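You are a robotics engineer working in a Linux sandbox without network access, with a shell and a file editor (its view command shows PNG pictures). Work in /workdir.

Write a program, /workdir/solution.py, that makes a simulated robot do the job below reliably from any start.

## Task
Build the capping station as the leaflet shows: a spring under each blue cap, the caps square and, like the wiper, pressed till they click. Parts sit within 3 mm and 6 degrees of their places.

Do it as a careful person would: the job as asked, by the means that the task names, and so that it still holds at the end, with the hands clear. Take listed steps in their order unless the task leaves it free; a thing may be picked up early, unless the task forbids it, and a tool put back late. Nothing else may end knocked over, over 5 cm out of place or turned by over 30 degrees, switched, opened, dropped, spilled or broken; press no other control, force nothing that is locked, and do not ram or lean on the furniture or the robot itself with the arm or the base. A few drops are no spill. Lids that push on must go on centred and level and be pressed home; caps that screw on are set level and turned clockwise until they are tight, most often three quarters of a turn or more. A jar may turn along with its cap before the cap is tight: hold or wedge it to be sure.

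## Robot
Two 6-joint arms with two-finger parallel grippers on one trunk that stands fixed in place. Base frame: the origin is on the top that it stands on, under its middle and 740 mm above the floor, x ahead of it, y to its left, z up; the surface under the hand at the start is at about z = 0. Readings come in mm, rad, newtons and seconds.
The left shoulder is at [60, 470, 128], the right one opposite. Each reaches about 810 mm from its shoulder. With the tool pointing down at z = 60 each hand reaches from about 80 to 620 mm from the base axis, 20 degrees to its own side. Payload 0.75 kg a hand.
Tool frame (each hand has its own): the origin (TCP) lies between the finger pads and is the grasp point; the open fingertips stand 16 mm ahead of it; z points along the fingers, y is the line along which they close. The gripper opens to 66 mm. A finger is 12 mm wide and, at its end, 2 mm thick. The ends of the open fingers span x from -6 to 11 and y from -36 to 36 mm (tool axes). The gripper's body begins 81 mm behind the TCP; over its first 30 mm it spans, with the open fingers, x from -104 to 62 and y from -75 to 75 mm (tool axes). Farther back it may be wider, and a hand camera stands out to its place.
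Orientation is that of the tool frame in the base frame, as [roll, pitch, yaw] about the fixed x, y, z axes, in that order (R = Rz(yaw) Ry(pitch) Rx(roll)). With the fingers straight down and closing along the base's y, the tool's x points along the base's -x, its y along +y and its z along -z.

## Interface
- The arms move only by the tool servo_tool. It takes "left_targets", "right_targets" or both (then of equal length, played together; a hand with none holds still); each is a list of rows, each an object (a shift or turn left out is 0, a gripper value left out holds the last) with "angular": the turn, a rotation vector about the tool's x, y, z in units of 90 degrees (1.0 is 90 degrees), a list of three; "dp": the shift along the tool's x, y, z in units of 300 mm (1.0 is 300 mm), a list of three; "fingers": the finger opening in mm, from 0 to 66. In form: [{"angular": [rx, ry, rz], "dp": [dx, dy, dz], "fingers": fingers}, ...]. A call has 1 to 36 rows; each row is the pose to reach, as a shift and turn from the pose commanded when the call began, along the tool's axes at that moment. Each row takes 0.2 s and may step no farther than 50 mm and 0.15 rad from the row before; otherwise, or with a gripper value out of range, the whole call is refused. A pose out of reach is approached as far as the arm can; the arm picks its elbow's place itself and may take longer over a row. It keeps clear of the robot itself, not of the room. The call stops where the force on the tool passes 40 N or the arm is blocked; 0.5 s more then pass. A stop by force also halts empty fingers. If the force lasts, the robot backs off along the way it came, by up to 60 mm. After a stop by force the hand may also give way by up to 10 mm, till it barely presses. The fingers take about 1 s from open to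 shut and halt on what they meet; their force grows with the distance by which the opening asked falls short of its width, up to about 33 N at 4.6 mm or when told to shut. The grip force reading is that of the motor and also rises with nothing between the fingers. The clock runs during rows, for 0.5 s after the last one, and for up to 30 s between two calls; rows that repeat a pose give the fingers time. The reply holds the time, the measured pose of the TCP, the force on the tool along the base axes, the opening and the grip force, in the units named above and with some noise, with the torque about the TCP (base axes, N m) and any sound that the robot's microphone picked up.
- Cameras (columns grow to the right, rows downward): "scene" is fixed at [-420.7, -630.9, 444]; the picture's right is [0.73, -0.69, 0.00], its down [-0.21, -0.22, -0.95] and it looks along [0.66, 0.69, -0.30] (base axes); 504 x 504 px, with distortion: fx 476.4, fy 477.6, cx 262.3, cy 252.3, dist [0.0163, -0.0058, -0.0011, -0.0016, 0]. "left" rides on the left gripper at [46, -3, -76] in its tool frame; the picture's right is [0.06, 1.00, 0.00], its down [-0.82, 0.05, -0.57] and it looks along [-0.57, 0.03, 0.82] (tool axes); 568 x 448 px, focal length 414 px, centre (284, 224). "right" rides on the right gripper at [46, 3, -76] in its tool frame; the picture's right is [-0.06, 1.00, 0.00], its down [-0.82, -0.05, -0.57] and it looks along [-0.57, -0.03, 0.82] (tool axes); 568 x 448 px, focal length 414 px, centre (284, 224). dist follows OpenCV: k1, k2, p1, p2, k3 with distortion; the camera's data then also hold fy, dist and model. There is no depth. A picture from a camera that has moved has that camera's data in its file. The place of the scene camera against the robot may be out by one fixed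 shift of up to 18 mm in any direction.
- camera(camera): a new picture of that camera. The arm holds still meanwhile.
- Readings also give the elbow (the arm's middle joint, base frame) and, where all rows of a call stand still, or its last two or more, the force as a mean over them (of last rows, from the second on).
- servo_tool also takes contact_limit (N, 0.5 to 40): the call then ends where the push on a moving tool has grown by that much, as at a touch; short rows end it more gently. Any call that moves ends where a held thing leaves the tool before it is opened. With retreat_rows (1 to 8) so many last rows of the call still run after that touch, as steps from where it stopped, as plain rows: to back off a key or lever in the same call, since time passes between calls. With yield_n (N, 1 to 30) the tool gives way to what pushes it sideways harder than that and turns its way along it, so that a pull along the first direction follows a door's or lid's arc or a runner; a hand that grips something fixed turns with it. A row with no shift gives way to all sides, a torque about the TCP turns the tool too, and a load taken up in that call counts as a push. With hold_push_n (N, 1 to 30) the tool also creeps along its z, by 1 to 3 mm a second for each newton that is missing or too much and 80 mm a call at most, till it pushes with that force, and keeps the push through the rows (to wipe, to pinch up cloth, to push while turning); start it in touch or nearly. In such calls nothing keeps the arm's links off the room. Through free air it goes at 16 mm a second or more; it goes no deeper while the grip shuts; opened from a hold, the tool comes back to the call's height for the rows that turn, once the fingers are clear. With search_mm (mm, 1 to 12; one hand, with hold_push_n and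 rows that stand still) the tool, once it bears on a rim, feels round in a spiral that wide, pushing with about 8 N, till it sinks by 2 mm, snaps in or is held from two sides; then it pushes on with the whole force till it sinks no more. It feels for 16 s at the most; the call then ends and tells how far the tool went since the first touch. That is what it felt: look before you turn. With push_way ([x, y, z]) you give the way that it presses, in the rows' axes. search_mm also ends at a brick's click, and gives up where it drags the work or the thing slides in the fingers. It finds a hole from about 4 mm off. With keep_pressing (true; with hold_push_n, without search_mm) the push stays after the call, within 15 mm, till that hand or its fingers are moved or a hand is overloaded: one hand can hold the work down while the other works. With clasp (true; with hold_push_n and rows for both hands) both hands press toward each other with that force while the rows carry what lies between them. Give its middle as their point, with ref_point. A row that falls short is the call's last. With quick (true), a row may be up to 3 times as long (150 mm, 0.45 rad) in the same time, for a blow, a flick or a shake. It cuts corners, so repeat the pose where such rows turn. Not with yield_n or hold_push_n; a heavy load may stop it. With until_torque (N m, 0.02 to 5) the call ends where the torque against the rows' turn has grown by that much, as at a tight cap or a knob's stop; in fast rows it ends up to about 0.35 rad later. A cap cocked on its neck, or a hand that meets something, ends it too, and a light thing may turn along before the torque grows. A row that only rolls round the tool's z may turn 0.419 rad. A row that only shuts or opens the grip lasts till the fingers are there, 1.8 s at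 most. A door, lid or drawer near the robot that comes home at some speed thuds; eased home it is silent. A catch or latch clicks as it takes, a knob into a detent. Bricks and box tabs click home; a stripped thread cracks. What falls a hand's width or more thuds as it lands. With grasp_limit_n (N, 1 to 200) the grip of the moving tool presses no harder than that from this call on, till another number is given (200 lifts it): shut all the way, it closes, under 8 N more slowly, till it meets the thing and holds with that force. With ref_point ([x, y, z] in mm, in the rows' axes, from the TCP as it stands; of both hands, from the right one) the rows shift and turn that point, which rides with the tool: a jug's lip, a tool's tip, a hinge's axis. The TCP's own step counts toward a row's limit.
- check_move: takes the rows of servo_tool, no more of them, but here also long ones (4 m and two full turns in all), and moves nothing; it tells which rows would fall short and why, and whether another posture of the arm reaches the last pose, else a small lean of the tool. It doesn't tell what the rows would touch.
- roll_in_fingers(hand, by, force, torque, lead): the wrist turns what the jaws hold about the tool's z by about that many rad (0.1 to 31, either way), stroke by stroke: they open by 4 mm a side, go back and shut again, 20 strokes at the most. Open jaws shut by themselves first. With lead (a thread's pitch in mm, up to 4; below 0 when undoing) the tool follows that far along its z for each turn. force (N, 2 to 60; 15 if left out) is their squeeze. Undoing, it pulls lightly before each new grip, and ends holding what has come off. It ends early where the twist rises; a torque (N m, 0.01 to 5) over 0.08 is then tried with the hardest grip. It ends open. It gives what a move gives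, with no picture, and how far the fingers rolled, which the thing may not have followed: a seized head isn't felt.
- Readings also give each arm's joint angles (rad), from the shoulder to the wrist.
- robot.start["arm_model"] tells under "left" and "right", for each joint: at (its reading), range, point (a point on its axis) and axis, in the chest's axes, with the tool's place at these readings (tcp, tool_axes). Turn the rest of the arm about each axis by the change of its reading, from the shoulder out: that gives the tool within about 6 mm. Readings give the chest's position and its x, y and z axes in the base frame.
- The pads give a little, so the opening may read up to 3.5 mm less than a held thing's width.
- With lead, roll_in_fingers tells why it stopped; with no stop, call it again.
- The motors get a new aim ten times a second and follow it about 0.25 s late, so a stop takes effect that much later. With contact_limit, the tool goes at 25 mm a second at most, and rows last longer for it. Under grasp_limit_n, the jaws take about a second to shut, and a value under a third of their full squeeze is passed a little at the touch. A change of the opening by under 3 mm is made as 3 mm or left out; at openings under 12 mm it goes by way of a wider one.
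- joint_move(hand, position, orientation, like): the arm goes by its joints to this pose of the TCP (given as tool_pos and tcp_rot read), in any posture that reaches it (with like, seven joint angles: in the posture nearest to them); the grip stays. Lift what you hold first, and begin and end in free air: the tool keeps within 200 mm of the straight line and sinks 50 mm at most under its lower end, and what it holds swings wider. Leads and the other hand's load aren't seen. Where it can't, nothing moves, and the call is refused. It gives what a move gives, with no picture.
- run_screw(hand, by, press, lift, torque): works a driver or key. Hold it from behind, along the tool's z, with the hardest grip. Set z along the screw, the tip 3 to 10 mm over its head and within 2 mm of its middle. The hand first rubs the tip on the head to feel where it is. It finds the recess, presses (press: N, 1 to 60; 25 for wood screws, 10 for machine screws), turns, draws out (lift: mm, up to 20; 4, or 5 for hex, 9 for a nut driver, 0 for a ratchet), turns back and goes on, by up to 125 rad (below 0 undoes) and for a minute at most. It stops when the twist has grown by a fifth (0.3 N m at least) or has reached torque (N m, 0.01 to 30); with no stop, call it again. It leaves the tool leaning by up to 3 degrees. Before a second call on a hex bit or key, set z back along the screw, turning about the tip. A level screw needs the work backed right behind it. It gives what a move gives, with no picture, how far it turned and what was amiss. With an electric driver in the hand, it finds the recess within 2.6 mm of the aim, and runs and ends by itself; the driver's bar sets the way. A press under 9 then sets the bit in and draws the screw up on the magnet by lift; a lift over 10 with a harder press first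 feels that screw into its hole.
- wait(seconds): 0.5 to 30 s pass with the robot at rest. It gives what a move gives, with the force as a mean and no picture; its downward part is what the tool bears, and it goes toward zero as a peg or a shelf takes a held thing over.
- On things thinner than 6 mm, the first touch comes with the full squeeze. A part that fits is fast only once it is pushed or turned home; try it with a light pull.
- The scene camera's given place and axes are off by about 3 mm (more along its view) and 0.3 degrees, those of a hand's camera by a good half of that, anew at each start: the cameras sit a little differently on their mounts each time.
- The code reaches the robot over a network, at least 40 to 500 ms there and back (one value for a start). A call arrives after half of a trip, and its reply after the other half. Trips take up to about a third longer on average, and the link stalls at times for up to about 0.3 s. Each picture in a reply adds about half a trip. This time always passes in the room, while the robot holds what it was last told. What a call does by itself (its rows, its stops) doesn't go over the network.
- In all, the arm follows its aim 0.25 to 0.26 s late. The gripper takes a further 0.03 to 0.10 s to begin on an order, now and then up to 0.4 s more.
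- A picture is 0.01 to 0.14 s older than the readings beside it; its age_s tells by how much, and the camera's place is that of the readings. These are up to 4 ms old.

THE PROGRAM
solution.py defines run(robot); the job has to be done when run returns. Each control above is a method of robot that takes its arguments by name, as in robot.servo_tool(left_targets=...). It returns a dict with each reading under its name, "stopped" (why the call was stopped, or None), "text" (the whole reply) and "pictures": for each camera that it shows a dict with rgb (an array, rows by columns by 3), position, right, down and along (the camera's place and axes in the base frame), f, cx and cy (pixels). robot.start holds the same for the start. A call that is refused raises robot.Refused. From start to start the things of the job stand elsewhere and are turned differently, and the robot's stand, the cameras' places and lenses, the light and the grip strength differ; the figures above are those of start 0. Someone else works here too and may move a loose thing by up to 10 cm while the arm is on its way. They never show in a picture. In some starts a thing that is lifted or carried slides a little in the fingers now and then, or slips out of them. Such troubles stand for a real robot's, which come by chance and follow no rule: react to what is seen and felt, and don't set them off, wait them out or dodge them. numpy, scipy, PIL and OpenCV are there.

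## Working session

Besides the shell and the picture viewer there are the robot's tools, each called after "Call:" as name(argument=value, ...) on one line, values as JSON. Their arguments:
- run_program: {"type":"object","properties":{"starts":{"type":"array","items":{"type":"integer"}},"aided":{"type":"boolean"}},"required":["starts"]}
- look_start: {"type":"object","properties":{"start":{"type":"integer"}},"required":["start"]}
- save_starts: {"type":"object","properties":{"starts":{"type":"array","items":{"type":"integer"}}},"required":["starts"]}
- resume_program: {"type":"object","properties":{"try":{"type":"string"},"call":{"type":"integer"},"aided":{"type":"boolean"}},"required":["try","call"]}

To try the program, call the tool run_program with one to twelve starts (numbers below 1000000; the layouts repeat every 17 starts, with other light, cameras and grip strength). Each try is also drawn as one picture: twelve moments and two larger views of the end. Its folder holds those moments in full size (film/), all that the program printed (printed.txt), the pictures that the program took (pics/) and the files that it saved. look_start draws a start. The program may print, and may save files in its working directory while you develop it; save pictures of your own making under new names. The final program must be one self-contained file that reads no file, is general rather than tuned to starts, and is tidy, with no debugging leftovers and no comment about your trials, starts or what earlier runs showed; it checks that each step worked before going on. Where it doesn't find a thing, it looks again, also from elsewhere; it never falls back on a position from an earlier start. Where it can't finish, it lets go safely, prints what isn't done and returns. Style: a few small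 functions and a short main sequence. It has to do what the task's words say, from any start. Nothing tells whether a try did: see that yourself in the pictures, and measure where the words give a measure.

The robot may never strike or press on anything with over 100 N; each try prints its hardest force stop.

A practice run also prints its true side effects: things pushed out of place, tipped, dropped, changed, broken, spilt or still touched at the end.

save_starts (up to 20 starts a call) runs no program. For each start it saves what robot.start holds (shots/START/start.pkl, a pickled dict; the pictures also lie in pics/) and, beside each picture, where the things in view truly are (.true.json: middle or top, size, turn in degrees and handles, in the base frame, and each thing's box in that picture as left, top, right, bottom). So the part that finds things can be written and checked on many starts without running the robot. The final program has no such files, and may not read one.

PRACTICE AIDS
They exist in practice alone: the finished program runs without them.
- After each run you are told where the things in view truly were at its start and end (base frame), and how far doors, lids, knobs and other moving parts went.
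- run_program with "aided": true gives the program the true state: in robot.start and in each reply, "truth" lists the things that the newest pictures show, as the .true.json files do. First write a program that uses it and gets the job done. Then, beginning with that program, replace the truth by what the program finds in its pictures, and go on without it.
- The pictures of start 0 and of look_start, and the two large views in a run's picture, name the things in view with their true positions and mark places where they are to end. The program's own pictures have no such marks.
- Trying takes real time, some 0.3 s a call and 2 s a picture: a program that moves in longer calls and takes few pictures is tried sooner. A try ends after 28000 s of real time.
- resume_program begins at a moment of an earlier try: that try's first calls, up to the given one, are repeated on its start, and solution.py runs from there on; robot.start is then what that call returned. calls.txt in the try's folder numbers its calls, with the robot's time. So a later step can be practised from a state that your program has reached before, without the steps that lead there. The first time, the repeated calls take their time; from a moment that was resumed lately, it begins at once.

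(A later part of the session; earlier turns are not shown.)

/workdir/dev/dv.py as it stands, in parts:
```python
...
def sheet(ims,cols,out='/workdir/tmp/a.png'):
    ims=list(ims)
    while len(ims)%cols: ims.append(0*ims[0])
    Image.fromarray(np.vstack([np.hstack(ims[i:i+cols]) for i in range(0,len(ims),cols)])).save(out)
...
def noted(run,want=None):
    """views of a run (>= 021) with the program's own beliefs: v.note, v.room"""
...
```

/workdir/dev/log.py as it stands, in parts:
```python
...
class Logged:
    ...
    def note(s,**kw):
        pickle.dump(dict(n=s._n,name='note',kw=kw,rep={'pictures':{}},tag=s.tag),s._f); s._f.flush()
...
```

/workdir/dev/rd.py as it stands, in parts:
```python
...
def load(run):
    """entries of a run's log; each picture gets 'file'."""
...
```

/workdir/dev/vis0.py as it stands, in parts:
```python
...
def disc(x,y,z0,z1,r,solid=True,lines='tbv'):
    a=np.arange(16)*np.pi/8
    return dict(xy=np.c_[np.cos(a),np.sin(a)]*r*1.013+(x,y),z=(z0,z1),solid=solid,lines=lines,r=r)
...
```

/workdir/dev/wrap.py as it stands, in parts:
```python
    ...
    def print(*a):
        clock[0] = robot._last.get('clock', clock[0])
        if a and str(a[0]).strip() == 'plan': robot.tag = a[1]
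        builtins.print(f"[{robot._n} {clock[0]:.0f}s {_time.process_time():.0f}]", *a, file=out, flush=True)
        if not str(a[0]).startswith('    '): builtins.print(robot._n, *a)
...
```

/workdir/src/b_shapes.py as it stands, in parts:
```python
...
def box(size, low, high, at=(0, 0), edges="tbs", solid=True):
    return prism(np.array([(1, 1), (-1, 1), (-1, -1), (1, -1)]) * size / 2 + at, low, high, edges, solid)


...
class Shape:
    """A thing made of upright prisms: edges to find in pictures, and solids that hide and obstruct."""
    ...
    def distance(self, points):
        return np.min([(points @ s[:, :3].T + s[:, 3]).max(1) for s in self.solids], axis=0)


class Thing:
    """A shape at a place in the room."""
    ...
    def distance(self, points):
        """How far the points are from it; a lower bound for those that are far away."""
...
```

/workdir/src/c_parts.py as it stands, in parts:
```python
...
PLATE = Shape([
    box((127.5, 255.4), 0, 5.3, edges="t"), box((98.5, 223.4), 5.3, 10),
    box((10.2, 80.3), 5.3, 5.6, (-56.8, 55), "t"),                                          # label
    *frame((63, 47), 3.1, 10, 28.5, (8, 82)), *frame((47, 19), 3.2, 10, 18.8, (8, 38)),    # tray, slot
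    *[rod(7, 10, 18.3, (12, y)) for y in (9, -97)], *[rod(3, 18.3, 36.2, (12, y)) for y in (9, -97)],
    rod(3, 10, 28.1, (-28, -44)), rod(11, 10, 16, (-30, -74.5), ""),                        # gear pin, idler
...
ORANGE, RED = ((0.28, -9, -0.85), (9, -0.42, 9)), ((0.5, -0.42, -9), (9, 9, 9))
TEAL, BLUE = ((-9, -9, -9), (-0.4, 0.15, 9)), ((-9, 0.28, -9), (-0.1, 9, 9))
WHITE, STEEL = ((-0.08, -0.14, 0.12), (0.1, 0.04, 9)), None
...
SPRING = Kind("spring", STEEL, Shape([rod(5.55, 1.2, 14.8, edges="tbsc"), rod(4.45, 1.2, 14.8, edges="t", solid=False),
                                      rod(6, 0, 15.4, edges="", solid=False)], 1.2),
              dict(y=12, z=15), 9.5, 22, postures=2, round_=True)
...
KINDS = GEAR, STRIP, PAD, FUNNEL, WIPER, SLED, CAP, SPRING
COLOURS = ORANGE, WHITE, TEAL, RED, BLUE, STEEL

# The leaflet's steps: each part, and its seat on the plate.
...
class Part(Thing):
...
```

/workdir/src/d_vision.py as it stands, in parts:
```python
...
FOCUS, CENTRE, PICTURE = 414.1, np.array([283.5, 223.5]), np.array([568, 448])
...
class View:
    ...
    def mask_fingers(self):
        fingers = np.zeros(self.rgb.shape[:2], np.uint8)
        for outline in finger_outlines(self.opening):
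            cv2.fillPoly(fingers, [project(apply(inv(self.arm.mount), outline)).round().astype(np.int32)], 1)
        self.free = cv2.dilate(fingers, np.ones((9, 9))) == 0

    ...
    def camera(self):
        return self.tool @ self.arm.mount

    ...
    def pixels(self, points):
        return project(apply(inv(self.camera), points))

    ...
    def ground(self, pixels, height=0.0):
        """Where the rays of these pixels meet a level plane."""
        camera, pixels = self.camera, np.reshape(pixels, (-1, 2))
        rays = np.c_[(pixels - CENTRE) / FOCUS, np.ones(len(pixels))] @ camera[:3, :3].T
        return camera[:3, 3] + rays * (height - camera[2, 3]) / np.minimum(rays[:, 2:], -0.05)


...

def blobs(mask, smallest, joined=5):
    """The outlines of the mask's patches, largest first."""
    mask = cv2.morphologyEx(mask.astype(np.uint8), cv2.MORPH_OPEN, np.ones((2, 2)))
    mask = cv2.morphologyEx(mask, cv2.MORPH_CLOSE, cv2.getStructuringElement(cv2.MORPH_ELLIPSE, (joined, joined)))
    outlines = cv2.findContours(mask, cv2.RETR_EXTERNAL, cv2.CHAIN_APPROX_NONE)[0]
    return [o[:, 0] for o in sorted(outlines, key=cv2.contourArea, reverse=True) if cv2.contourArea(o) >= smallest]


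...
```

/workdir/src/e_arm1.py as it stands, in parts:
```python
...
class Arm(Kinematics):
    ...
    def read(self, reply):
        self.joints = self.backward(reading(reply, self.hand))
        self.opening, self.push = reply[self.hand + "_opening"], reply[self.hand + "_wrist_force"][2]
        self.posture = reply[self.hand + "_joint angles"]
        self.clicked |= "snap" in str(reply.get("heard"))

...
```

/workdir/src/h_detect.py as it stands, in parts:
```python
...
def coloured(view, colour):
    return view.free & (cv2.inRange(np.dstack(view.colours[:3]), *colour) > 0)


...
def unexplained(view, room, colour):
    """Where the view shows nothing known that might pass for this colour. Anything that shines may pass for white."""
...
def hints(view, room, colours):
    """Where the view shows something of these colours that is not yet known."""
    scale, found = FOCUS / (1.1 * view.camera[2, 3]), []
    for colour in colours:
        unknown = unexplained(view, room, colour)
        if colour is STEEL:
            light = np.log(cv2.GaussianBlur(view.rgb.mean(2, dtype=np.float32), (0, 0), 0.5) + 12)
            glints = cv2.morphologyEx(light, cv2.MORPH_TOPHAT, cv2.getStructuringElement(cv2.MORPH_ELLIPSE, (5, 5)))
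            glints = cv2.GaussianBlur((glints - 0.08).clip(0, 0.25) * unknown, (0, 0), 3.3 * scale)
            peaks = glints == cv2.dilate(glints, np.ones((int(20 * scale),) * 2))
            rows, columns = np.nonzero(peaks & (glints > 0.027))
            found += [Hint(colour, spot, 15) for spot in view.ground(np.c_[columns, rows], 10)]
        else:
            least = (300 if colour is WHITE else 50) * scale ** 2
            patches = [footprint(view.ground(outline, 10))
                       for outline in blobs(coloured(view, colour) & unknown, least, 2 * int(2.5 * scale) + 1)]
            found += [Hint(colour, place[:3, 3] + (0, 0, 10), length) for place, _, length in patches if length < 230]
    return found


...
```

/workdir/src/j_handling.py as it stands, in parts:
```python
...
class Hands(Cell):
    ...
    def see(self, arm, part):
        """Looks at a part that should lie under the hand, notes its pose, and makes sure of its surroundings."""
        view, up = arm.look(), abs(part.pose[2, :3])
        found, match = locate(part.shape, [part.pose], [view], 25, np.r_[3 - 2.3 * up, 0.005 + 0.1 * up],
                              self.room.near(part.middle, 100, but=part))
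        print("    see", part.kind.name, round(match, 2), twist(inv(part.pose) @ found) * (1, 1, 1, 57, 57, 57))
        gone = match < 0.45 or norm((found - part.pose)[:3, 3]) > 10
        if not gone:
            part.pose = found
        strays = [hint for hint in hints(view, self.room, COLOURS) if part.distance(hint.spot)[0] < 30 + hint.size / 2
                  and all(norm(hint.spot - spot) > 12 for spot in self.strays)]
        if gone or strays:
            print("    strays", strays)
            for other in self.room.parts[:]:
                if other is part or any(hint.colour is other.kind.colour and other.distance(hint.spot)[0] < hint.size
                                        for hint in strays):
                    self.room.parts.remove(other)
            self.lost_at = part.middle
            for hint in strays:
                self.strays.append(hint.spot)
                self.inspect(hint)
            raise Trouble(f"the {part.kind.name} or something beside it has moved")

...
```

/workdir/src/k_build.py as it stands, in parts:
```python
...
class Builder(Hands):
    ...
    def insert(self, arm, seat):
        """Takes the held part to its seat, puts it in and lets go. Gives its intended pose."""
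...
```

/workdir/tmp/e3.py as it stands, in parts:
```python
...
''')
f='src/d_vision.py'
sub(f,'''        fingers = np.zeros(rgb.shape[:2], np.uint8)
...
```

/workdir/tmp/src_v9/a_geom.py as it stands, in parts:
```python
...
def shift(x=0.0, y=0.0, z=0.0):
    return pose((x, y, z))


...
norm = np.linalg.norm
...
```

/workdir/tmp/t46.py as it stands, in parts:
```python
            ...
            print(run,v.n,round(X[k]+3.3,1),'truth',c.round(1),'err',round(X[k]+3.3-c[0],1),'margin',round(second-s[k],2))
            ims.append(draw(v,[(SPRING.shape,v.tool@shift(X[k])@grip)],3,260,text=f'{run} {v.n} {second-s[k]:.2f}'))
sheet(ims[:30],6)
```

View /workdir/tmp/a.png

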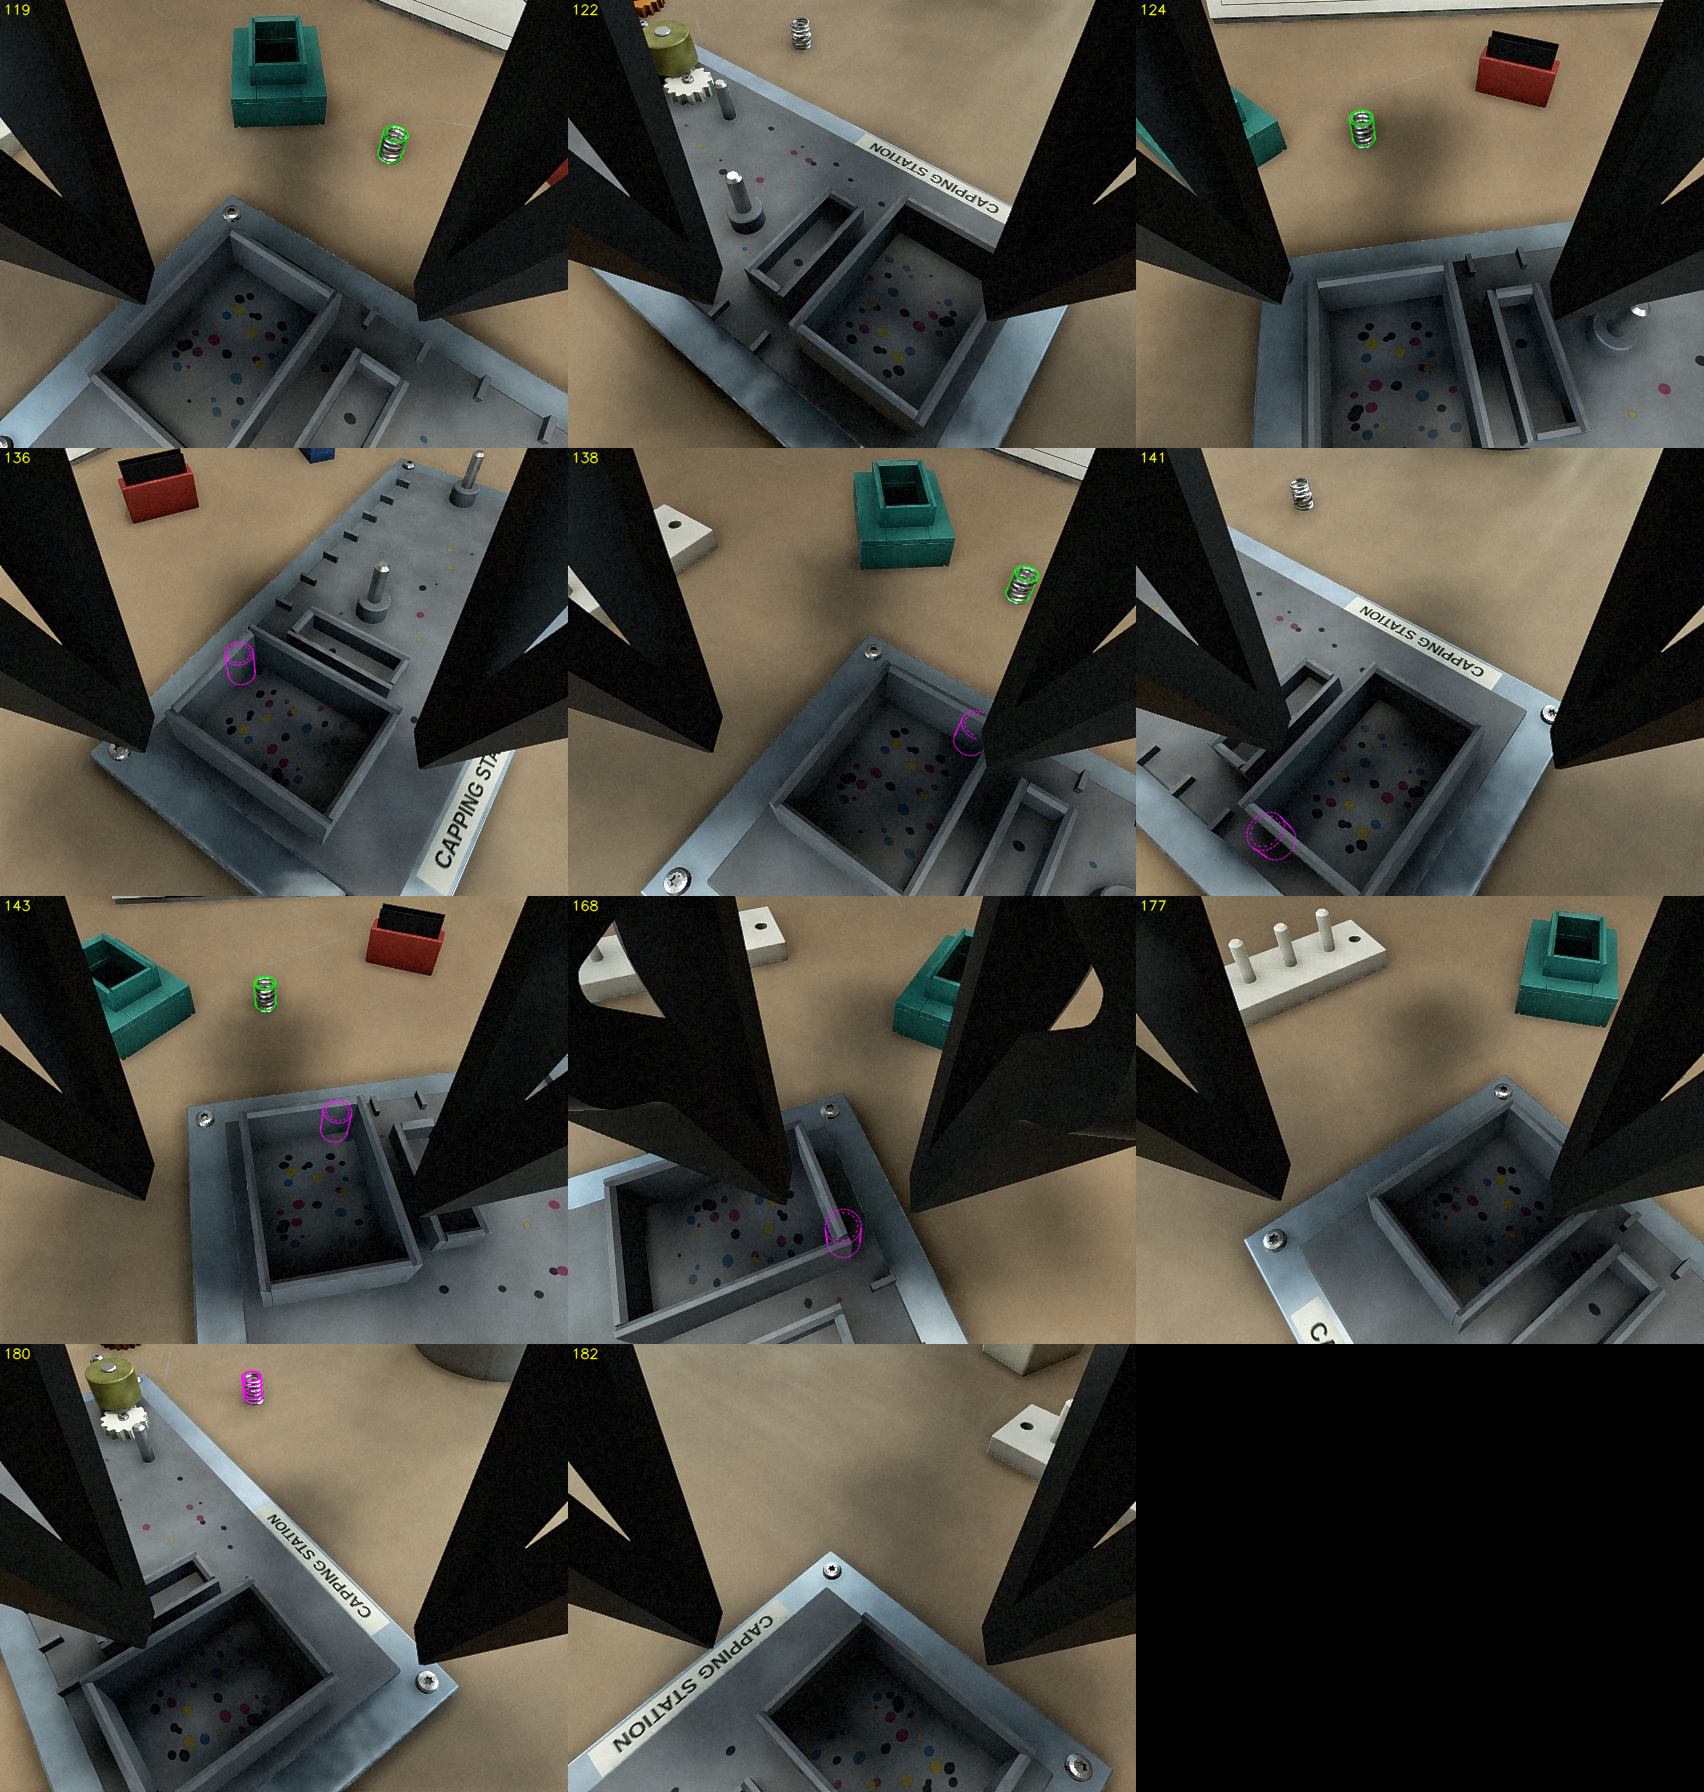

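```bash
cd /workdir && export OMP_NUM_THREADS=1 OPENBLAS_NUM_THREADS=1; cat > tmp/t82.py <<'E'
# glint statistics: at believed springs and elsewhere, for views before the first pick
import sys,os,pickle; sys.path.insert(0,'dev'); from dv import *
runs=[d[5:] for d in sorted(glob.glob('runs/02[4578]_*')) if os.path.exists(d+'/log.pkl') and '313' not in d][int(sys.argv[1])::2]
out=[]
for run in runs:
    L=rd.load(run); notes=[(e['n'],e['kw']) for e in L if e['name']=='note']
    first=next(n for n,k in notes if k['by']=='see'); K=next(k for n,k in notes if k['by']=='see')
    kinds={k.name:k for k in KINDS}; parts=[Part(kinds[k],m) for k,m in K['parts']]
    arms={k['hand']:k['arm'] for n,k in notes if n<=first}
    V=noted(run,lambda e:e['n']<first)
    for v in V:
        v.arm.__dict__.update(arms[v.arm.hand]); v.mask_fingers()
        r=v.room; r.plate=Thing(PLATE,K['plate']); r.parts=[p for p in parts if p.kind is not SPRING]
        r.fixtures.append(Thing(Shape([box((400,3000),0,900)]),shift(680)))
        unknown=unexplained(v,r,STEEL); scale=FOCUS/(1.1*v.camera[2,3]); maps=[]
        grey=cv2.GaussianBlur(v.rgb.mean(2,dtype=np.float32),(0,0),0.5)
        for off,floor in ((12,.08),(30,.07),(60,.05),(30,.12),(60,.1),(120,.06)):
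            g=cv2.morphologyEx(np.log(grey+off),cv2.MORPH_TOPHAT,cv2.getStructuringElement(cv2.MORPH_ELLIPSE,(5,5)))
            maps.append(cv2.GaussianBlur((g-floor).clip(0,.25)*unknown,(0,0),3.3*scale))
        g=maps[0]; peaks=g==cv2.dilate(g,np.ones((int(20*scale),)*2)); rows,cols=np.nonzero(peaks&(g>.015))
        sp=[p for p in parts if p.kind is SPRING]; px=v.pixels(np.array([p.middle for p in sp]))
        for y,x in zip(rows,cols):
            d=norm(px-(x,y),axis=1)/scale; spot=v.ground([x,y],10)[0]
            out.append(dict(run=run,n=v.n,by=v.note['by'],hand=v.arm.hand,d=d.min(),x=x,y=y,spot=spot,onplate=r.plate.distance(spot)[0]<3,vals=[m[max(y-3,0):y+4,max(x-3,0):x+4].max() for m in maps],file=v.file,h=v.camera[2,3]))
    print(run,len(out),flush=True)
pickle.dump(out,open(f'tmp/glints{sys.argv[1]}.pkl','wb'))
E
(timeout 570 python tmp/t82.py 0 > tmp/o0.txt 2>&1 &  timeout 570 python tmp/t82.py 1 > tmp/o1.txt 2>&1; wait); tail -n 3 tmp/o0.txt tmp/o1.txt
```

```text
==> tmp/o0.txt <==
028_start307 1475
028_start310 1597
028_start316 1717

==> tmp/o1.txt <==
028_start305 1581
028_start309 1673
028_start315 1744
```

```bash
cd /workdir && export OMP_NUM_THREADS=1 OPENBLAS_NUM_THREADS=1; cat > tmp/t83.py <<'E'
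import sys,os,pickle; sys.path.insert(0,'dev'); from dv import *
np.set_printoptions(precision=4)
O=sum([pickle.load(open(f'tmp/glints{k}.pkl','rb')) for k in (0,1)],[])
for by in ('sweep','looks'):
    T=np.array([o['vals'] for o in O if o['by']==by and o['d']<7]); F=np.array([o['vals'] for o in O if o['by']==by and o['d']>25 and o['onplate']]); G=np.array([o['vals'] for o in O if o['by']==by and o['d']>25 and not o['onplate']])
    print(by,len(T),len(F),len(G))
    for k in range(T.shape[1]):
        print(k,'true',np.percentile(T[:,k],(1,3,10,25,50)),'false on plate above true pct',[(F[:,k]>np.percentile(T[:,k],p)).sum().item() for p in (1,3,10,25)],'off',[(G[:,k]>np.percentile(T[:,k],p)).sum().item() for p in (1,3,10,25)])
    print('now: true',(T[:,0]>.027).mean(),'false',(F[:,0]>.027).sum(),(G[:,0]>.027).sum())
E
python tmp/t83.py
```

```text
sweep 498 224 551
0 true [0.0253 0.0361 0.056  0.0766 0.0943] false on plate above true pct [105, 46, 1, 0] off [352, 223, 120, 74]
1 true [0.023  0.0335 0.0525 0.0728 0.0897] false on plate above true pct [86, 32, 0, 0] off [306, 195, 111, 72]
2 true [0.0236 0.0308 0.0489 0.0686 0.0846] false on plate above true pct [57, 23, 0, 0] off [260, 185, 103, 63]
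3 true [0.0175 0.0247 0.0407 0.0604 0.0785] false on plate above true pct [64, 19, 0, 0] off [218, 154, 105, 68]
4 true [0.0156 0.0215 0.0366 0.0544 0.0713] false on plate above true pct [41, 10, 0, 0] off [204, 141, 95, 62]
5 true [0.0159 0.0203 0.0338 0.05   0.065 ] false on plate above true pct [15, 4, 0, 0] off [182, 141, 90, 56]
now: true 0.9879518072289156 false 88 320
looks 1606 339 154
0 true [0.0173 0.0215 0.0349 0.0531 0.0758] false on plate above true pct [245, 147, 24, 0] off [132, 116, 79, 55]
1 true [0.016  0.02   0.0326 0.0495 0.07  ] false on plate above true pct [60, 23, 0, 0] off [130, 110, 78, 52]
2 true [0.0146 0.0189 0.0303 0.0458 0.065 ] false on plate above true pct [26, 3, 0, 0] off [130, 112, 74, 51]
3 true [0.0119 0.0142 0.0234 0.0398 0.0588] false on plate above true pct [39, 12, 0, 0] off [128, 116, 86, 51]
4 true [0.0098 0.0124 0.021  0.035  0.0527] false on plate above true pct [13, 0, 0, 0] off [132, 113, 82, 48]
5 true [0.0093 0.0119 0.0195 0.0318 0.0474] false on plate above true pct [1, 0, 0, 0] off [129, 109, 79, 46]
now: true 0.9483188044831881 false 81 95
```

```bash
cd /workdir && export OMP_NUM_THREADS=1 OPENBLAS_NUM_THREADS=1; cat >> tmp/t83.py <<'E'
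import collections
B=collections.defaultdict(list)
for o in O:
    if o['d']<7: B[o['run'],o['hand']].append(o['vals'])
M=sorted((np.median(v,0)[5],k,len(v),np.median(v,0)[0],np.min(v,0)[5]) for k,v in B.items())
for m in M[:10]+M[-3:]: print(m)
for th in (.012,.015,.018,.02):
    print(th,[(by,np.mean([o['vals'][5]>th for o in O if o['by']==by and o['d']<7]).round(3).item(),sum(o['vals'][5]>th for o in O if o['by']==by and o['d']>25 and o['onplate']).item(),sum(o['vals'][5]>th for o in O if o['by']==by and o['d']>25 and not o['onplate']).item()) for by in ('sweep','looks')])
F=sorted([o for o in O if o['d']>25 and o['vals'][5]>.015 and o['spot'][0]<470],key=lambda o:-o['vals'][5]); print(len(F))
ims=[]
for o in F[::max(1,len(F)//60)][:60]:
    im=np.array(Image.open(glob.glob(f"runs/{o['run']}/pics/*{os.path.basename(o['file'])}")[0]).convert('RGB')) if 0 else rd.rgb(dict(file=o['file']))
    im=np.pad(im,((40,40),(40,40),(0,0)))[o['y']:o['y']+80,o['x']:o['x']+80]; im=cv2.resize(np.ascontiguousarray(im[::-1,::-1]),None,fx=2,fy=2); cv2.putText(im,f"{o['run'][9:]} {o['n']} {o['vals'][5]:.3f}",(2,12),0,.4,(255,255,0)); ims.append(im)
sheet(ims,10)
E
python tmp/t83.py | tail -n 19
```

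```text
now: true 0.9483188044831881 false 81 95
(np.float32(0.014924342), ('025_start212', 'left'), 8, np.float32(0.029804494), np.float32(0.008258309))
(np.float32(0.016059022), ('024_start120', 'left'), 16, np.float32(0.03833545), np.float32(0.009732937))
(np.float32(0.020399626), ('024_start126', 'left'), 25, np.float32(0.04646429), np.float32(0.008437244))
(np.float32(0.02073026), ('025_start218', 'right'), 34, np.float32(0.039684746), np.float32(0.0076906))
(np.float32(0.024217479), ('028_start300', 'left'), 23, np.float32(0.049507413), np.float32(0.006554839))
(np.float32(0.025170282), ('024_start123', 'left'), 12, np.float32(0.038031153), np.float32(0.010126003))
(np.float32(0.027101533), ('027_start6', 'right'), 25, np.float32(0.05277626), np.float32(0.011032236))
(np.float32(0.02749978), ('028_start309', 'left'), 27, np.float32(0.056495126), np.float32(0.004440699))
(np.float32(0.028358601), ('028_start315', 'right'), 47, np.float32(0.05126332), np.float32(0.009622097))
(np.float32(0.028467461), ('024_start123', 'right'), 29, np.float32(0.0496507), np.float32(0.010504455))
(np.float32(0.07148619), ('028_start316', 'left'), 33, np.float32(0.09071277), np.float32(0.0241006))
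(np.float32(0.074253544), ('024_start125', 'left'), 16, np.float32(0.09632685), np.float32(0.015647635))
(np.float32(0.075250804), ('024_start124', 'right'), 32, np.float32(0.100771144), np.float32(0.023041915))
0.012 [('sweep', 0.994, 45, 251), ('looks', 0.969, 0, 109)]
0.015 [('sweep', 0.99, 19, 197), ('looks', 0.944, 0, 96)]
0.018 [('sweep', 0.976, 9, 159), ('looks', 0.918, 0, 83)]
0.02 [('sweep', 0.97, 4, 141), ('looks', 0.895, 0, 78)]
310
```

View /workdir/tmp/a.png

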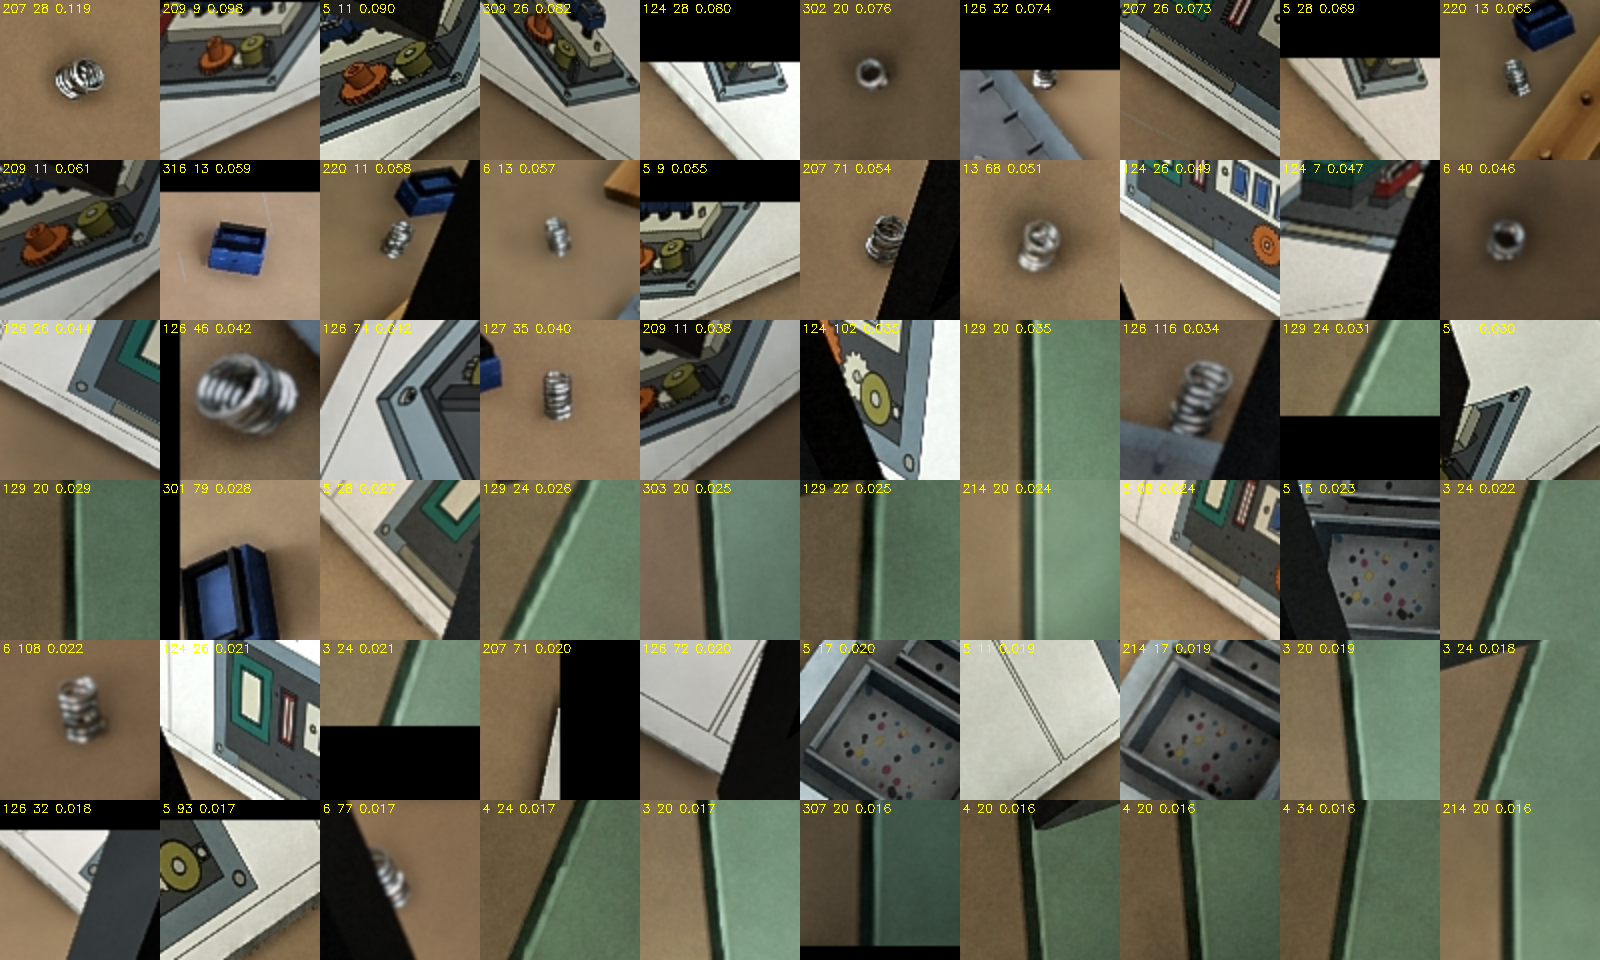

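```bash
cd /workdir && export OMP_NUM_THREADS=1 OPENBLAS_NUM_THREADS=1; python - <<'E'
s=open('tmp/t82.py').read()
s=s.replace("for off,floor in ((12,.08),(30,.07),(60,.05),(30,.12),(60,.1),(120,.06)):","for off,floor,ks in ((12,.08,5),(120,.06,5),(120,.06,2*int(scale)+3),(120,.08,2*int(scale)+3),(120,.08,2*int(1.5*scale)+3),(120,.1,2*int(1.5*scale)+3)):").replace("MORPH_ELLIPSE,(5,5)","MORPH_ELLIPSE,(ks,ks)")
open('tmp/t82.py','w').write(s)
s=open('tmp/t83.py').read(); s=s[:s.index('import collections')]
s+='''
import collections
B=collections.defaultdict(list)
for o in O:
    if o['d']<7 and o['by']=='looks': B[o['run'],o['hand']].append(o['vals'])
for k in range(6):
    print(k,np.sort([np.median(v,0)[k] for v in B.values()])[:5])
    for th in (.012,.015,.018,.021,.027):
        print('  ',th,[(by,np.mean([o['vals'][k]>th for o in O if o['by']==by and o['d']<7]).round(3).item(),sum(o['vals'][k]>th for o in O if o['by']==by and o['d']>25 and o['onplate']).item(),sum(o['vals'][k]>th for o in O if o['by']==by and o['d']>25 and not o['onplate']).item()) for by in ('sweep','looks')])
'''
open('tmp/t83.py','w').write(s)
E
(timeout 570 python tmp/t82.py 0 > tmp/o0.txt 2>&1 &  timeout 570 python tmp/t82.py 1 > tmp/o1.txt 2>&1; wait); python tmp/t83.py | tail -n 36
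```

```text
0 [0.0225 0.0361 0.0374 0.0377 0.0411]
   0.012 [('sweep', 1.0, 224, 551), ('looks', 1.0, 339, 154)]
   0.015 [('sweep', 1.0, 224, 551), ('looks', 1.0, 339, 154)]
   0.018 [('sweep', 0.998, 166, 477), ('looks', 0.987, 229, 129)]
   0.021 [('sweep', 0.996, 139, 411), ('looks', 0.973, 156, 116)]
   0.027 [('sweep', 0.988, 88, 320), ('looks', 0.948, 81, 95)]
1 [0.0098 0.0148 0.0184 0.0192 0.0231]
   0.012 [('sweep', 0.994, 45, 251), ('looks', 0.969, 0, 109)]
   0.015 [('sweep', 0.99, 19, 197), ('looks', 0.944, 0, 96)]
   0.018 [('sweep', 0.976, 9, 159), ('looks', 0.918, 0, 83)]
   0.021 [('sweep', 0.966, 3, 137), ('looks', 0.882, 0, 71)]
   0.027 [('sweep', 0.928, 0, 109), ('looks', 0.811, 0, 54)]
2 [0.0173 0.0263 0.0285 0.0298 0.0312]
   0.012 [('sweep', 0.994, 45, 251), ('looks', 0.988, 6, 127)]
   0.015 [('sweep', 0.99, 19, 197), ('looks', 0.971, 2, 117)]
   0.018 [('sweep', 0.976, 9, 159), ('looks', 0.955, 0, 106)]
   0.021 [('sweep', 0.966, 3, 137), ('looks', 0.932, 0, 97)]
   0.027 [('sweep', 0.928, 0, 109), ('looks', 0.884, 0, 80)]
3 [0.0137 0.0222 0.0231 0.0239 0.0248]
   0.012 [('sweep', 0.988, 15, 168), ('looks', 0.976, 2, 117)]
   0.015 [('sweep', 0.974, 5, 141), ('looks', 0.956, 0, 107)]
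   0.018 [('sweep', 0.95, 2, 123), ('looks', 0.923, 0, 96)]
   0.021 [('sweep', 0.94, 0, 106), ('looks', 0.896, 0, 87)]
   0.027 [('sweep', 0.902, 0, 87), ('looks', 0.843, 0, 73)]
4 [0.0224 0.0323 0.037  0.0406 0.0407]
   0.012 [('sweep', 0.988, 15, 168), ('looks', 0.988, 32, 132)]
   0.015 [('sweep', 0.974, 5, 141), ('looks', 0.978, 17, 125)]
   0.018 [('sweep', 0.95, 2, 123), ('looks', 0.968, 10, 116)]
   0.021 [('sweep', 0.94, 0, 106), ('looks', 0.952, 10, 107)]
   0.027 [('sweep', 0.902, 0, 87), ('looks', 0.92, 4, 97)]
5 [0.0174 0.0273 0.0333 0.0342 0.0349]
   0.012 [('sweep', 0.968, 4, 129), ('looks', 0.98, 15, 124)]
   0.015 [('sweep', 0.946, 2, 107), ('looks', 0.969, 10, 118)]
   0.018 [('sweep', 0.94, 0, 99), ('looks', 0.948, 8, 106)]
   0.021 [('sweep', 0.91, 0, 87), ('looks', 0.938, 4, 99)]
   0.027 [('sweep', 0.851, 0, 77), ('looks', 0.891, 2, 88)]
```

```bash
cd /workdir && export OMP_NUM_THREADS=1 OPENBLAS_NUM_THREADS=1; cat tmp/t65.py; grep -h -B3 -A4 "strays" runs/028_start30[57]/debug.txt | grep -v "settle\|down\|press" | sed 's/Hint(colour=//g; s/array//g' | cut -c1-250
```

```text
# false hints on or near the station in logged views
import sys,collections; sys.path.insert(0,'dev'); from dv import *
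names=dict(zip(range(6),'orange white teal red blue steel'.split())); C=collections.Counter(); N=0; out=[]
for d in sorted(glob.glob('runs/'+sys.argv[1])):
    V=noted(d[5:],lambda e:e['by'] in('seated','looks','see') and e['n']>45 and e['n']%2==0)
    for v in V:
        P=v.room.plate.pose
        if norm(v.ground(CENTRE+(0,-60))[0]-P[:3,3])>150 or not v.truth: continue
        N+=1; G=P@inv(shift(*np.round(P[:2,3]/25)*25)); T=[(KA[t['name']].colour,apply(G,t['centre']),KA[t['name']].shape.size.max()) for t in v.truth if t['name'] in KA]
        built=[apply(P@s,k.shape.middle) for k,s in STEPS[:v.note['done']]]
        for k,c in enumerate(COLOURS):
            for h in hints(v,v.room,[c]):
                l=apply(inv(P),h.spot)
                if abs(l[0])<100 and abs(l[1])<160 and not any(col is c and all(norm(p-b)>4 for b in built) and norm(v.pixels(p[None])-v.pixels(h.spot[None]))<15+1.5*s for col,p,s in T):
                    C[names[k]]+=1; out.append((names[k],d[5:],v.n,v.note['done'],l.round(),round(h.size),v.pixels(h.spot[None])[0].round()))
print(N,C); pickle.dump(out,open(sys.argv[2],'wb'))
[266 794s 114]     check 0.94 [-0.26  0.36 -0.02  0.07  0.05  0.13]
[266 794s 117]     plan spring True left [277.67 -45.69   0.  ] 12 23 8.0 0
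[268 794s 117]     see spring 0.73 [ 1.65  0.07 -0.13  0.01 -0.01 -0.16]
[268 794s 118]     strays [None, spot=([262.5 , -25.37,  10.  ]), size=15)]
[274 794s 121]     inspected spring 0.73 [276.58 -45.88  13.  ] [-0.  0.  1.] 2
[279 794s 125]     inspected spring 0.5 [251.26 -29.46  17.7 ] [-0.  0.  1.] 3
[282 794s 130]     inspected spring 0.48 [266.08 -26.07  16.08] [-1.  0.  0.] 4
[282 794s 136]     at last spring 0.45 [267.04 -29.06  23.97] [ 0.22 -0.68  0.7 ] 4
--
[296 794s 142]     see spring 0.8 [-0.12  0.49 -0.08  0.02 -0.02  0.18]
[298 935s 143]     see spring 0.74 [ 0.03  0.3   0.58  0.01  0.04 -0.68]
[298 935s 144]     strays [None, spot=([265.22, -12.46,  10.  ]), size=15)]
[298 935s 144]     found False at [265.22 -12.46  10.  ]
[298 935s 144] Trying again: the spring or something beside it has moved
[309 935s 146]     inspected spring 0.8 [276.7 -45.9  13. ] [ 0. -0.  1.] 2
[309 935s 146]     found True at [276.05 -47.11  10.  ]
--
[472 1355s 172]     see cap 0.07 [ 5.63 -7.52 -0.05  0.    0.01  4.24]
[472 1355s 172]     strays []
[472 1355s 172] Trying again: the cap or something beside it has moved
[481 1355s 174]     inspected cap 0.8 [ 494.78 -270.07    8.35] [-0. -0.  1.] 2
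[481 1355s 174]     found True at [ 492.23 -268.54   10.  ]
[481 1355s 174]     plan cap True right [ 494.78 -270.07    0.  ] 28 46 1.7 0
--
[343 988s 112]     see spring 0.77 [ 0.15 -0.34  0.02 -0.03  0.02  0.51]
[343 988s 112]     strays [((-0.08, -0.14, 0.12), (0.1, 0.04, 9)), spot=([  34.86, -194.16,   10.  ]), size=44.98043441772461)]
[353 988s 113]     found False at [  34.86 -194.16   10.  ]
[353 988s 113] Trying again: the spring or something beside it has moved
[363 988s 115]     inspected spring 0.77 [  92.72 -184.41    7.7 ] [-0. -0.  1.] 2
[363 988s 115]     found True at [  94.53 -185.71   10.  ]
--
[390 1099s 119]     see spring 0.72 [-0.    0.69 -0.19 -0.01  0.06 -1.08]
[392 1116s 120]     see spring 0.8 [ 0.16  0.   -0.19 -0.   -0.02 -0.63]
[392 1116s 121]     strays [((-0.08, -0.14, 0.12), (0.1, 0.04, 9)), spot=([  35.55, -167.32,   10.  ]), size=39.62664031982422)]
[401 1116s 130]     inspected sled 0.13 [ -33.74 -228.81   16.95] [ 0. -0. -1.] 2
[401 1116s 147]     at last sled 0.25 [   6.78 -175.39   63.32] [ 0.73  0.4  -0.56] 2
[401 1116s 147]     found False at [  35.55 -167.32   10.  ]
[401 1116s 147] Trying again: the spring or something beside it has moved
--
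[412 1116s 149]     see spring 0.76 [ 0.06  0.58 -0.4   0.01  0.06  0.21]
[414 1201s 150]     see spring 0.77 [ 0.21 -0.27  0.22 -0.02  0.04 -0.43]
[414 1201s 150]     strays [((-0.08, -0.14, 0.12), (0.1, 0.04, 9)), spot=([  39.01, -218.02,   10.  ]), size=38.515785217285156), ((-0.08, -0.14, 0.12), (0.1, 0.04, 9)), spot=([  19.08, -110.9 ,   10.  ]), size=119.08673858642578)]
[423 1201s 151]     found False at [  39.01 -218.02   10.  ]
[428 1201s 152]     found False at [  19.08 -110.9    10.  ]
[428 1201s 152] Trying again: the spring or something beside it has moved
[437 1201s 153]     inspected spring 0.78 [  92.48 -183.98    7.7 ] [0. 0. 1.] 2
--
[508 1433s 163]     check 0.91 [ 0.34  0.07  0.21 -0.05  0.01  0.41]
[508 1433s 163]     plan cap True right [  39.5  -261.48    0.  ] 28 46 1.4 0
[510 1433s 163]     see cap 0.9 [ 0.    0.24 -0.1  -0.04 -0.01 -0.34]
[510 1433s 164]     strays [((-0.08, -0.14, 0.12), (0.1, 0.04, 9)), spot=([  -3.57, -152.62,   10.  ]), size=158.94017028808594)]
[514 1433s 164]     found False at [  -3.57 -152.62   10.  ]
[514 1433s 164] Trying again: the cap or something beside it has moved
[522 1433s 166]     inspected cap 0.87 [  39.56 -261.38    8.35] [ 0. -0.  1.] 2
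[522 1433s 166]     found True at [  39.88 -261.47   10.  ]
--
[549 1536s 170]     see cap 0.92 [-0.07  0.01 -0.28 -0.09 -0.01  0.  ]
[549 1536s 170]     strays [((-0.08, -0.14, 0.12), (0.1, 0.04, 9)), spot=([   1.32, -170.95,   10.  ]), size=157.25096130371094)]
[553 1536s 171]     found False at [   1.32 -170.95   10.  ]
[553 1536s 171] Trying again: the cap or something beside it has moved
[561 1536s 172]     inspected cap 0.88 [  39.66 -261.48    8.35] [0. 0. 1.] 2
[561 1536s 172]     found True at [  40.16 -261.51   10.  ]
```

```bash
cd /workdir && export OMP_NUM_THREADS=1 OPENBLAS_NUM_THREADS=1; cat > tmp/t84.py <<'E'
import sys; sys.path.insert(0,'dev'); from dv import *
ims=[]
for run,ns in (('028_start305',(267,297)),('028_start307',(342,391,413,509))):
    for v in noted(run,lambda e:e['n'] in ns):
        m=coloured(v,WHITE)&unexplained(v,v.room,WHITE); im=v.rgb.copy()
        cs=cv2.findContours(m.astype(np.uint8),cv2.RETR_LIST,cv2.CHAIN_APPROX_NONE)[0]; cv2.drawContours(im,cs,-1,(255,0,0),1)
        for h in hints(v,v.room,[STEEL]): cv2.circle(im,tuple(v.pixels(h.spot[None])[0].astype(int).tolist()),12,(0,255,0),1)
        im=np.ascontiguousarray(im[::-1,::-1]); cv2.putText(im,f'{run} {v.n}',(3,14),0,.5,(255,255,0),1,cv2.LINE_AA); ims.append(im); print(v.n,v.arm.tint)
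sheet(ims,3)
E
python tmp/t84.py
```

```text
267 [ 0.01 -0.11]
297 [ 0.01 -0.11]
342 [-0.01 -0.02]
391 [-0.01 -0.02]
413 [-0.01 -0.02]
509 [-0.01 -0.02]
```

View /workdir/tmp/a.png

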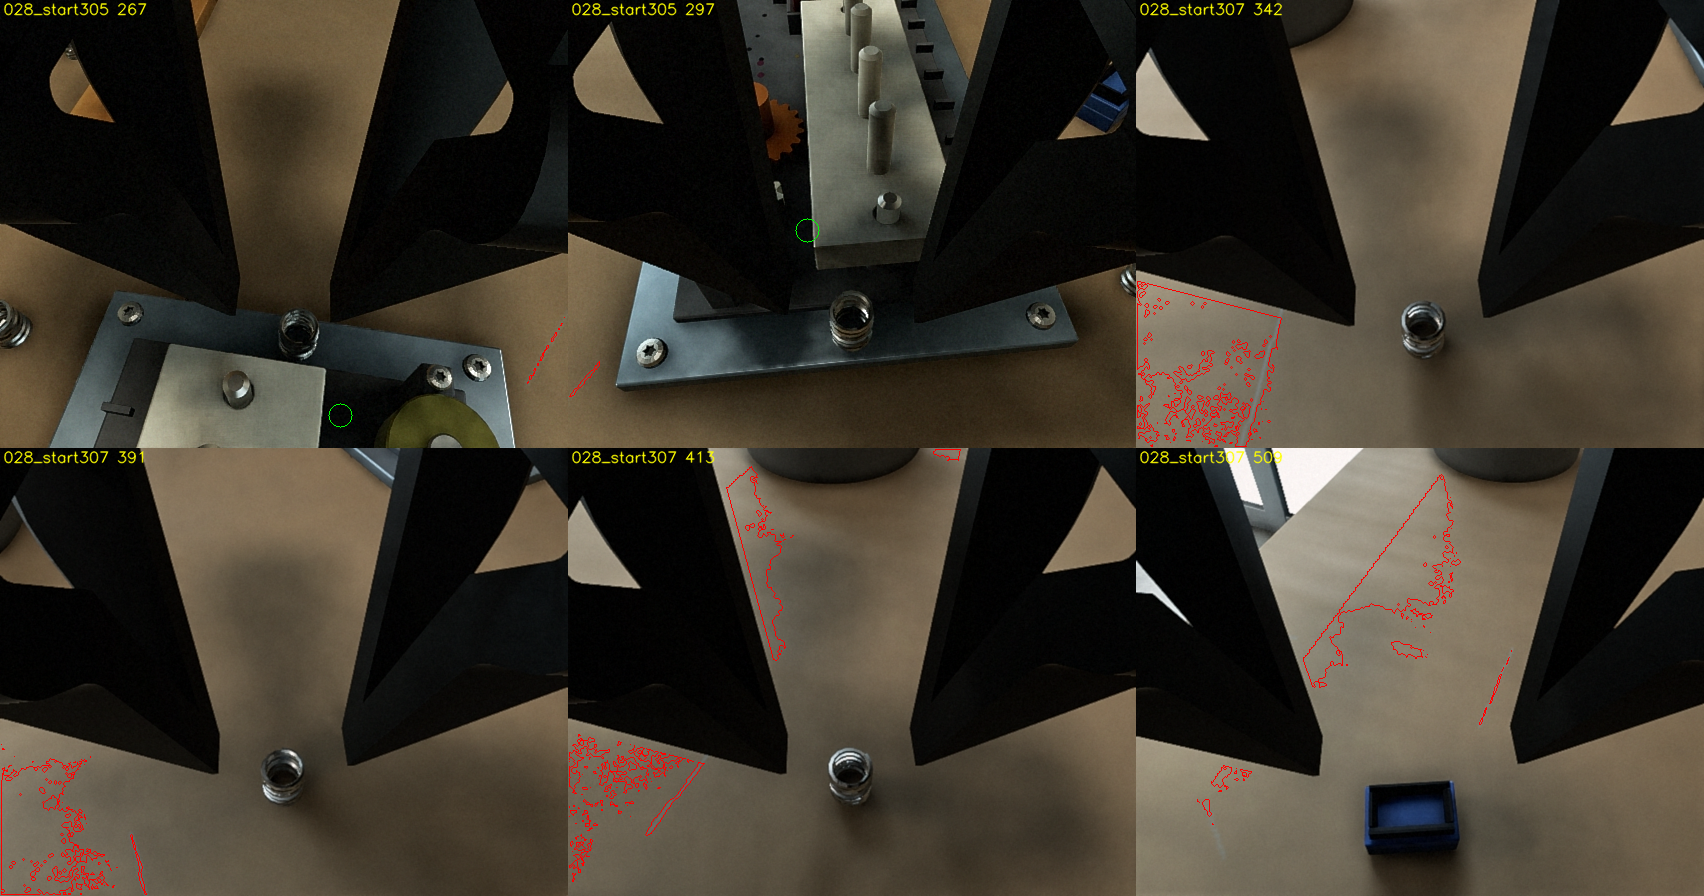

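```bash
cd /workdir && export OMP_NUM_THREADS=1 OPENBLAS_NUM_THREADS=1; cat > tmp/e4.py <<'E'
import sys; sys.path.insert(0,'dev'); from sub import sub
f='src/h_detect.py'
sub(f,'''            light = np.log(cv2.GaussianBlur(view.rgb.mean(2, dtype=np.float32), (0, 0), 0.5) + 12)
            glints = cv2.morphologyEx(light, cv2.MORPH_TOPHAT, cv2.getStructuringElement(cv2.MORPH_ELLIPSE, (5, 5)))
            glints = cv2.GaussianBlur((glints - 0.08).clip(0, 0.25) * unknown, (0, 0), 3.3 * scale)
''','''            light = np.log(cv2.GaussianBlur(view.rgb.mean(2, dtype=np.float32), (0, 0), 0.5) + 120)
            glints = cv2.morphologyEx(light, cv2.MORPH_TOPHAT, disc(2 * int(scale) + 3))
            glints = cv2.GaussianBlur((glints - 0.06).clip(0, 0.25) * unknown, (0, 0), 3.3 * scale)
''')
sub(f,'glints > 0.027','glints > 0.015')
f='src/d_vision.py'
sub(f,'''def blobs(mask, smallest, joined=5):''','''def disc(width):
    return cv2.getStructuringElement(cv2.MORPH_ELLIPSE, (width, width))


def blobs(mask, smallest, joined=5):''')
sub(f,'cv2.MORPH_CLOSE, cv2.getStructuringElement(cv2.MORPH_ELLIPSE, (joined, joined)))','cv2.MORPH_CLOSE, disc(joined))')
f='src/j_handling.py'
sub(f,'''        strays = [hint for hint in hints(view, self.room, COLOURS) if part.distance(hint.spot)[0] < 30 + hint.size / 2
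''','''        strays = [hint for hint in hints(view, self.room, {loose.kind.colour for loose in self.room.parts})
                  if part.distance(hint.spot)[0] < 30 + hint.size / 2
''')
sub('src/c_parts.py','COLOURS = ORANGE, WHITE, TEAL, RED, BLUE, STEEL\n','')
E
python tmp/e4.py; echo "COLOURS = S.ORANGE, S.WHITE, S.TEAL, S.RED, S.BLUE, S.STEEL" >> dev/dv.py; python tmp/t58.py 028_start300 "90-95,243-251" wiper
```

```text
90 looks left 65.9 []
92 looks left 65.9 []
94 looks left 65.9 []
243 looks left 65.5 []
245 looks left 65.5 []
248 looks left 65.5 []
251 see left 30.5 []
```

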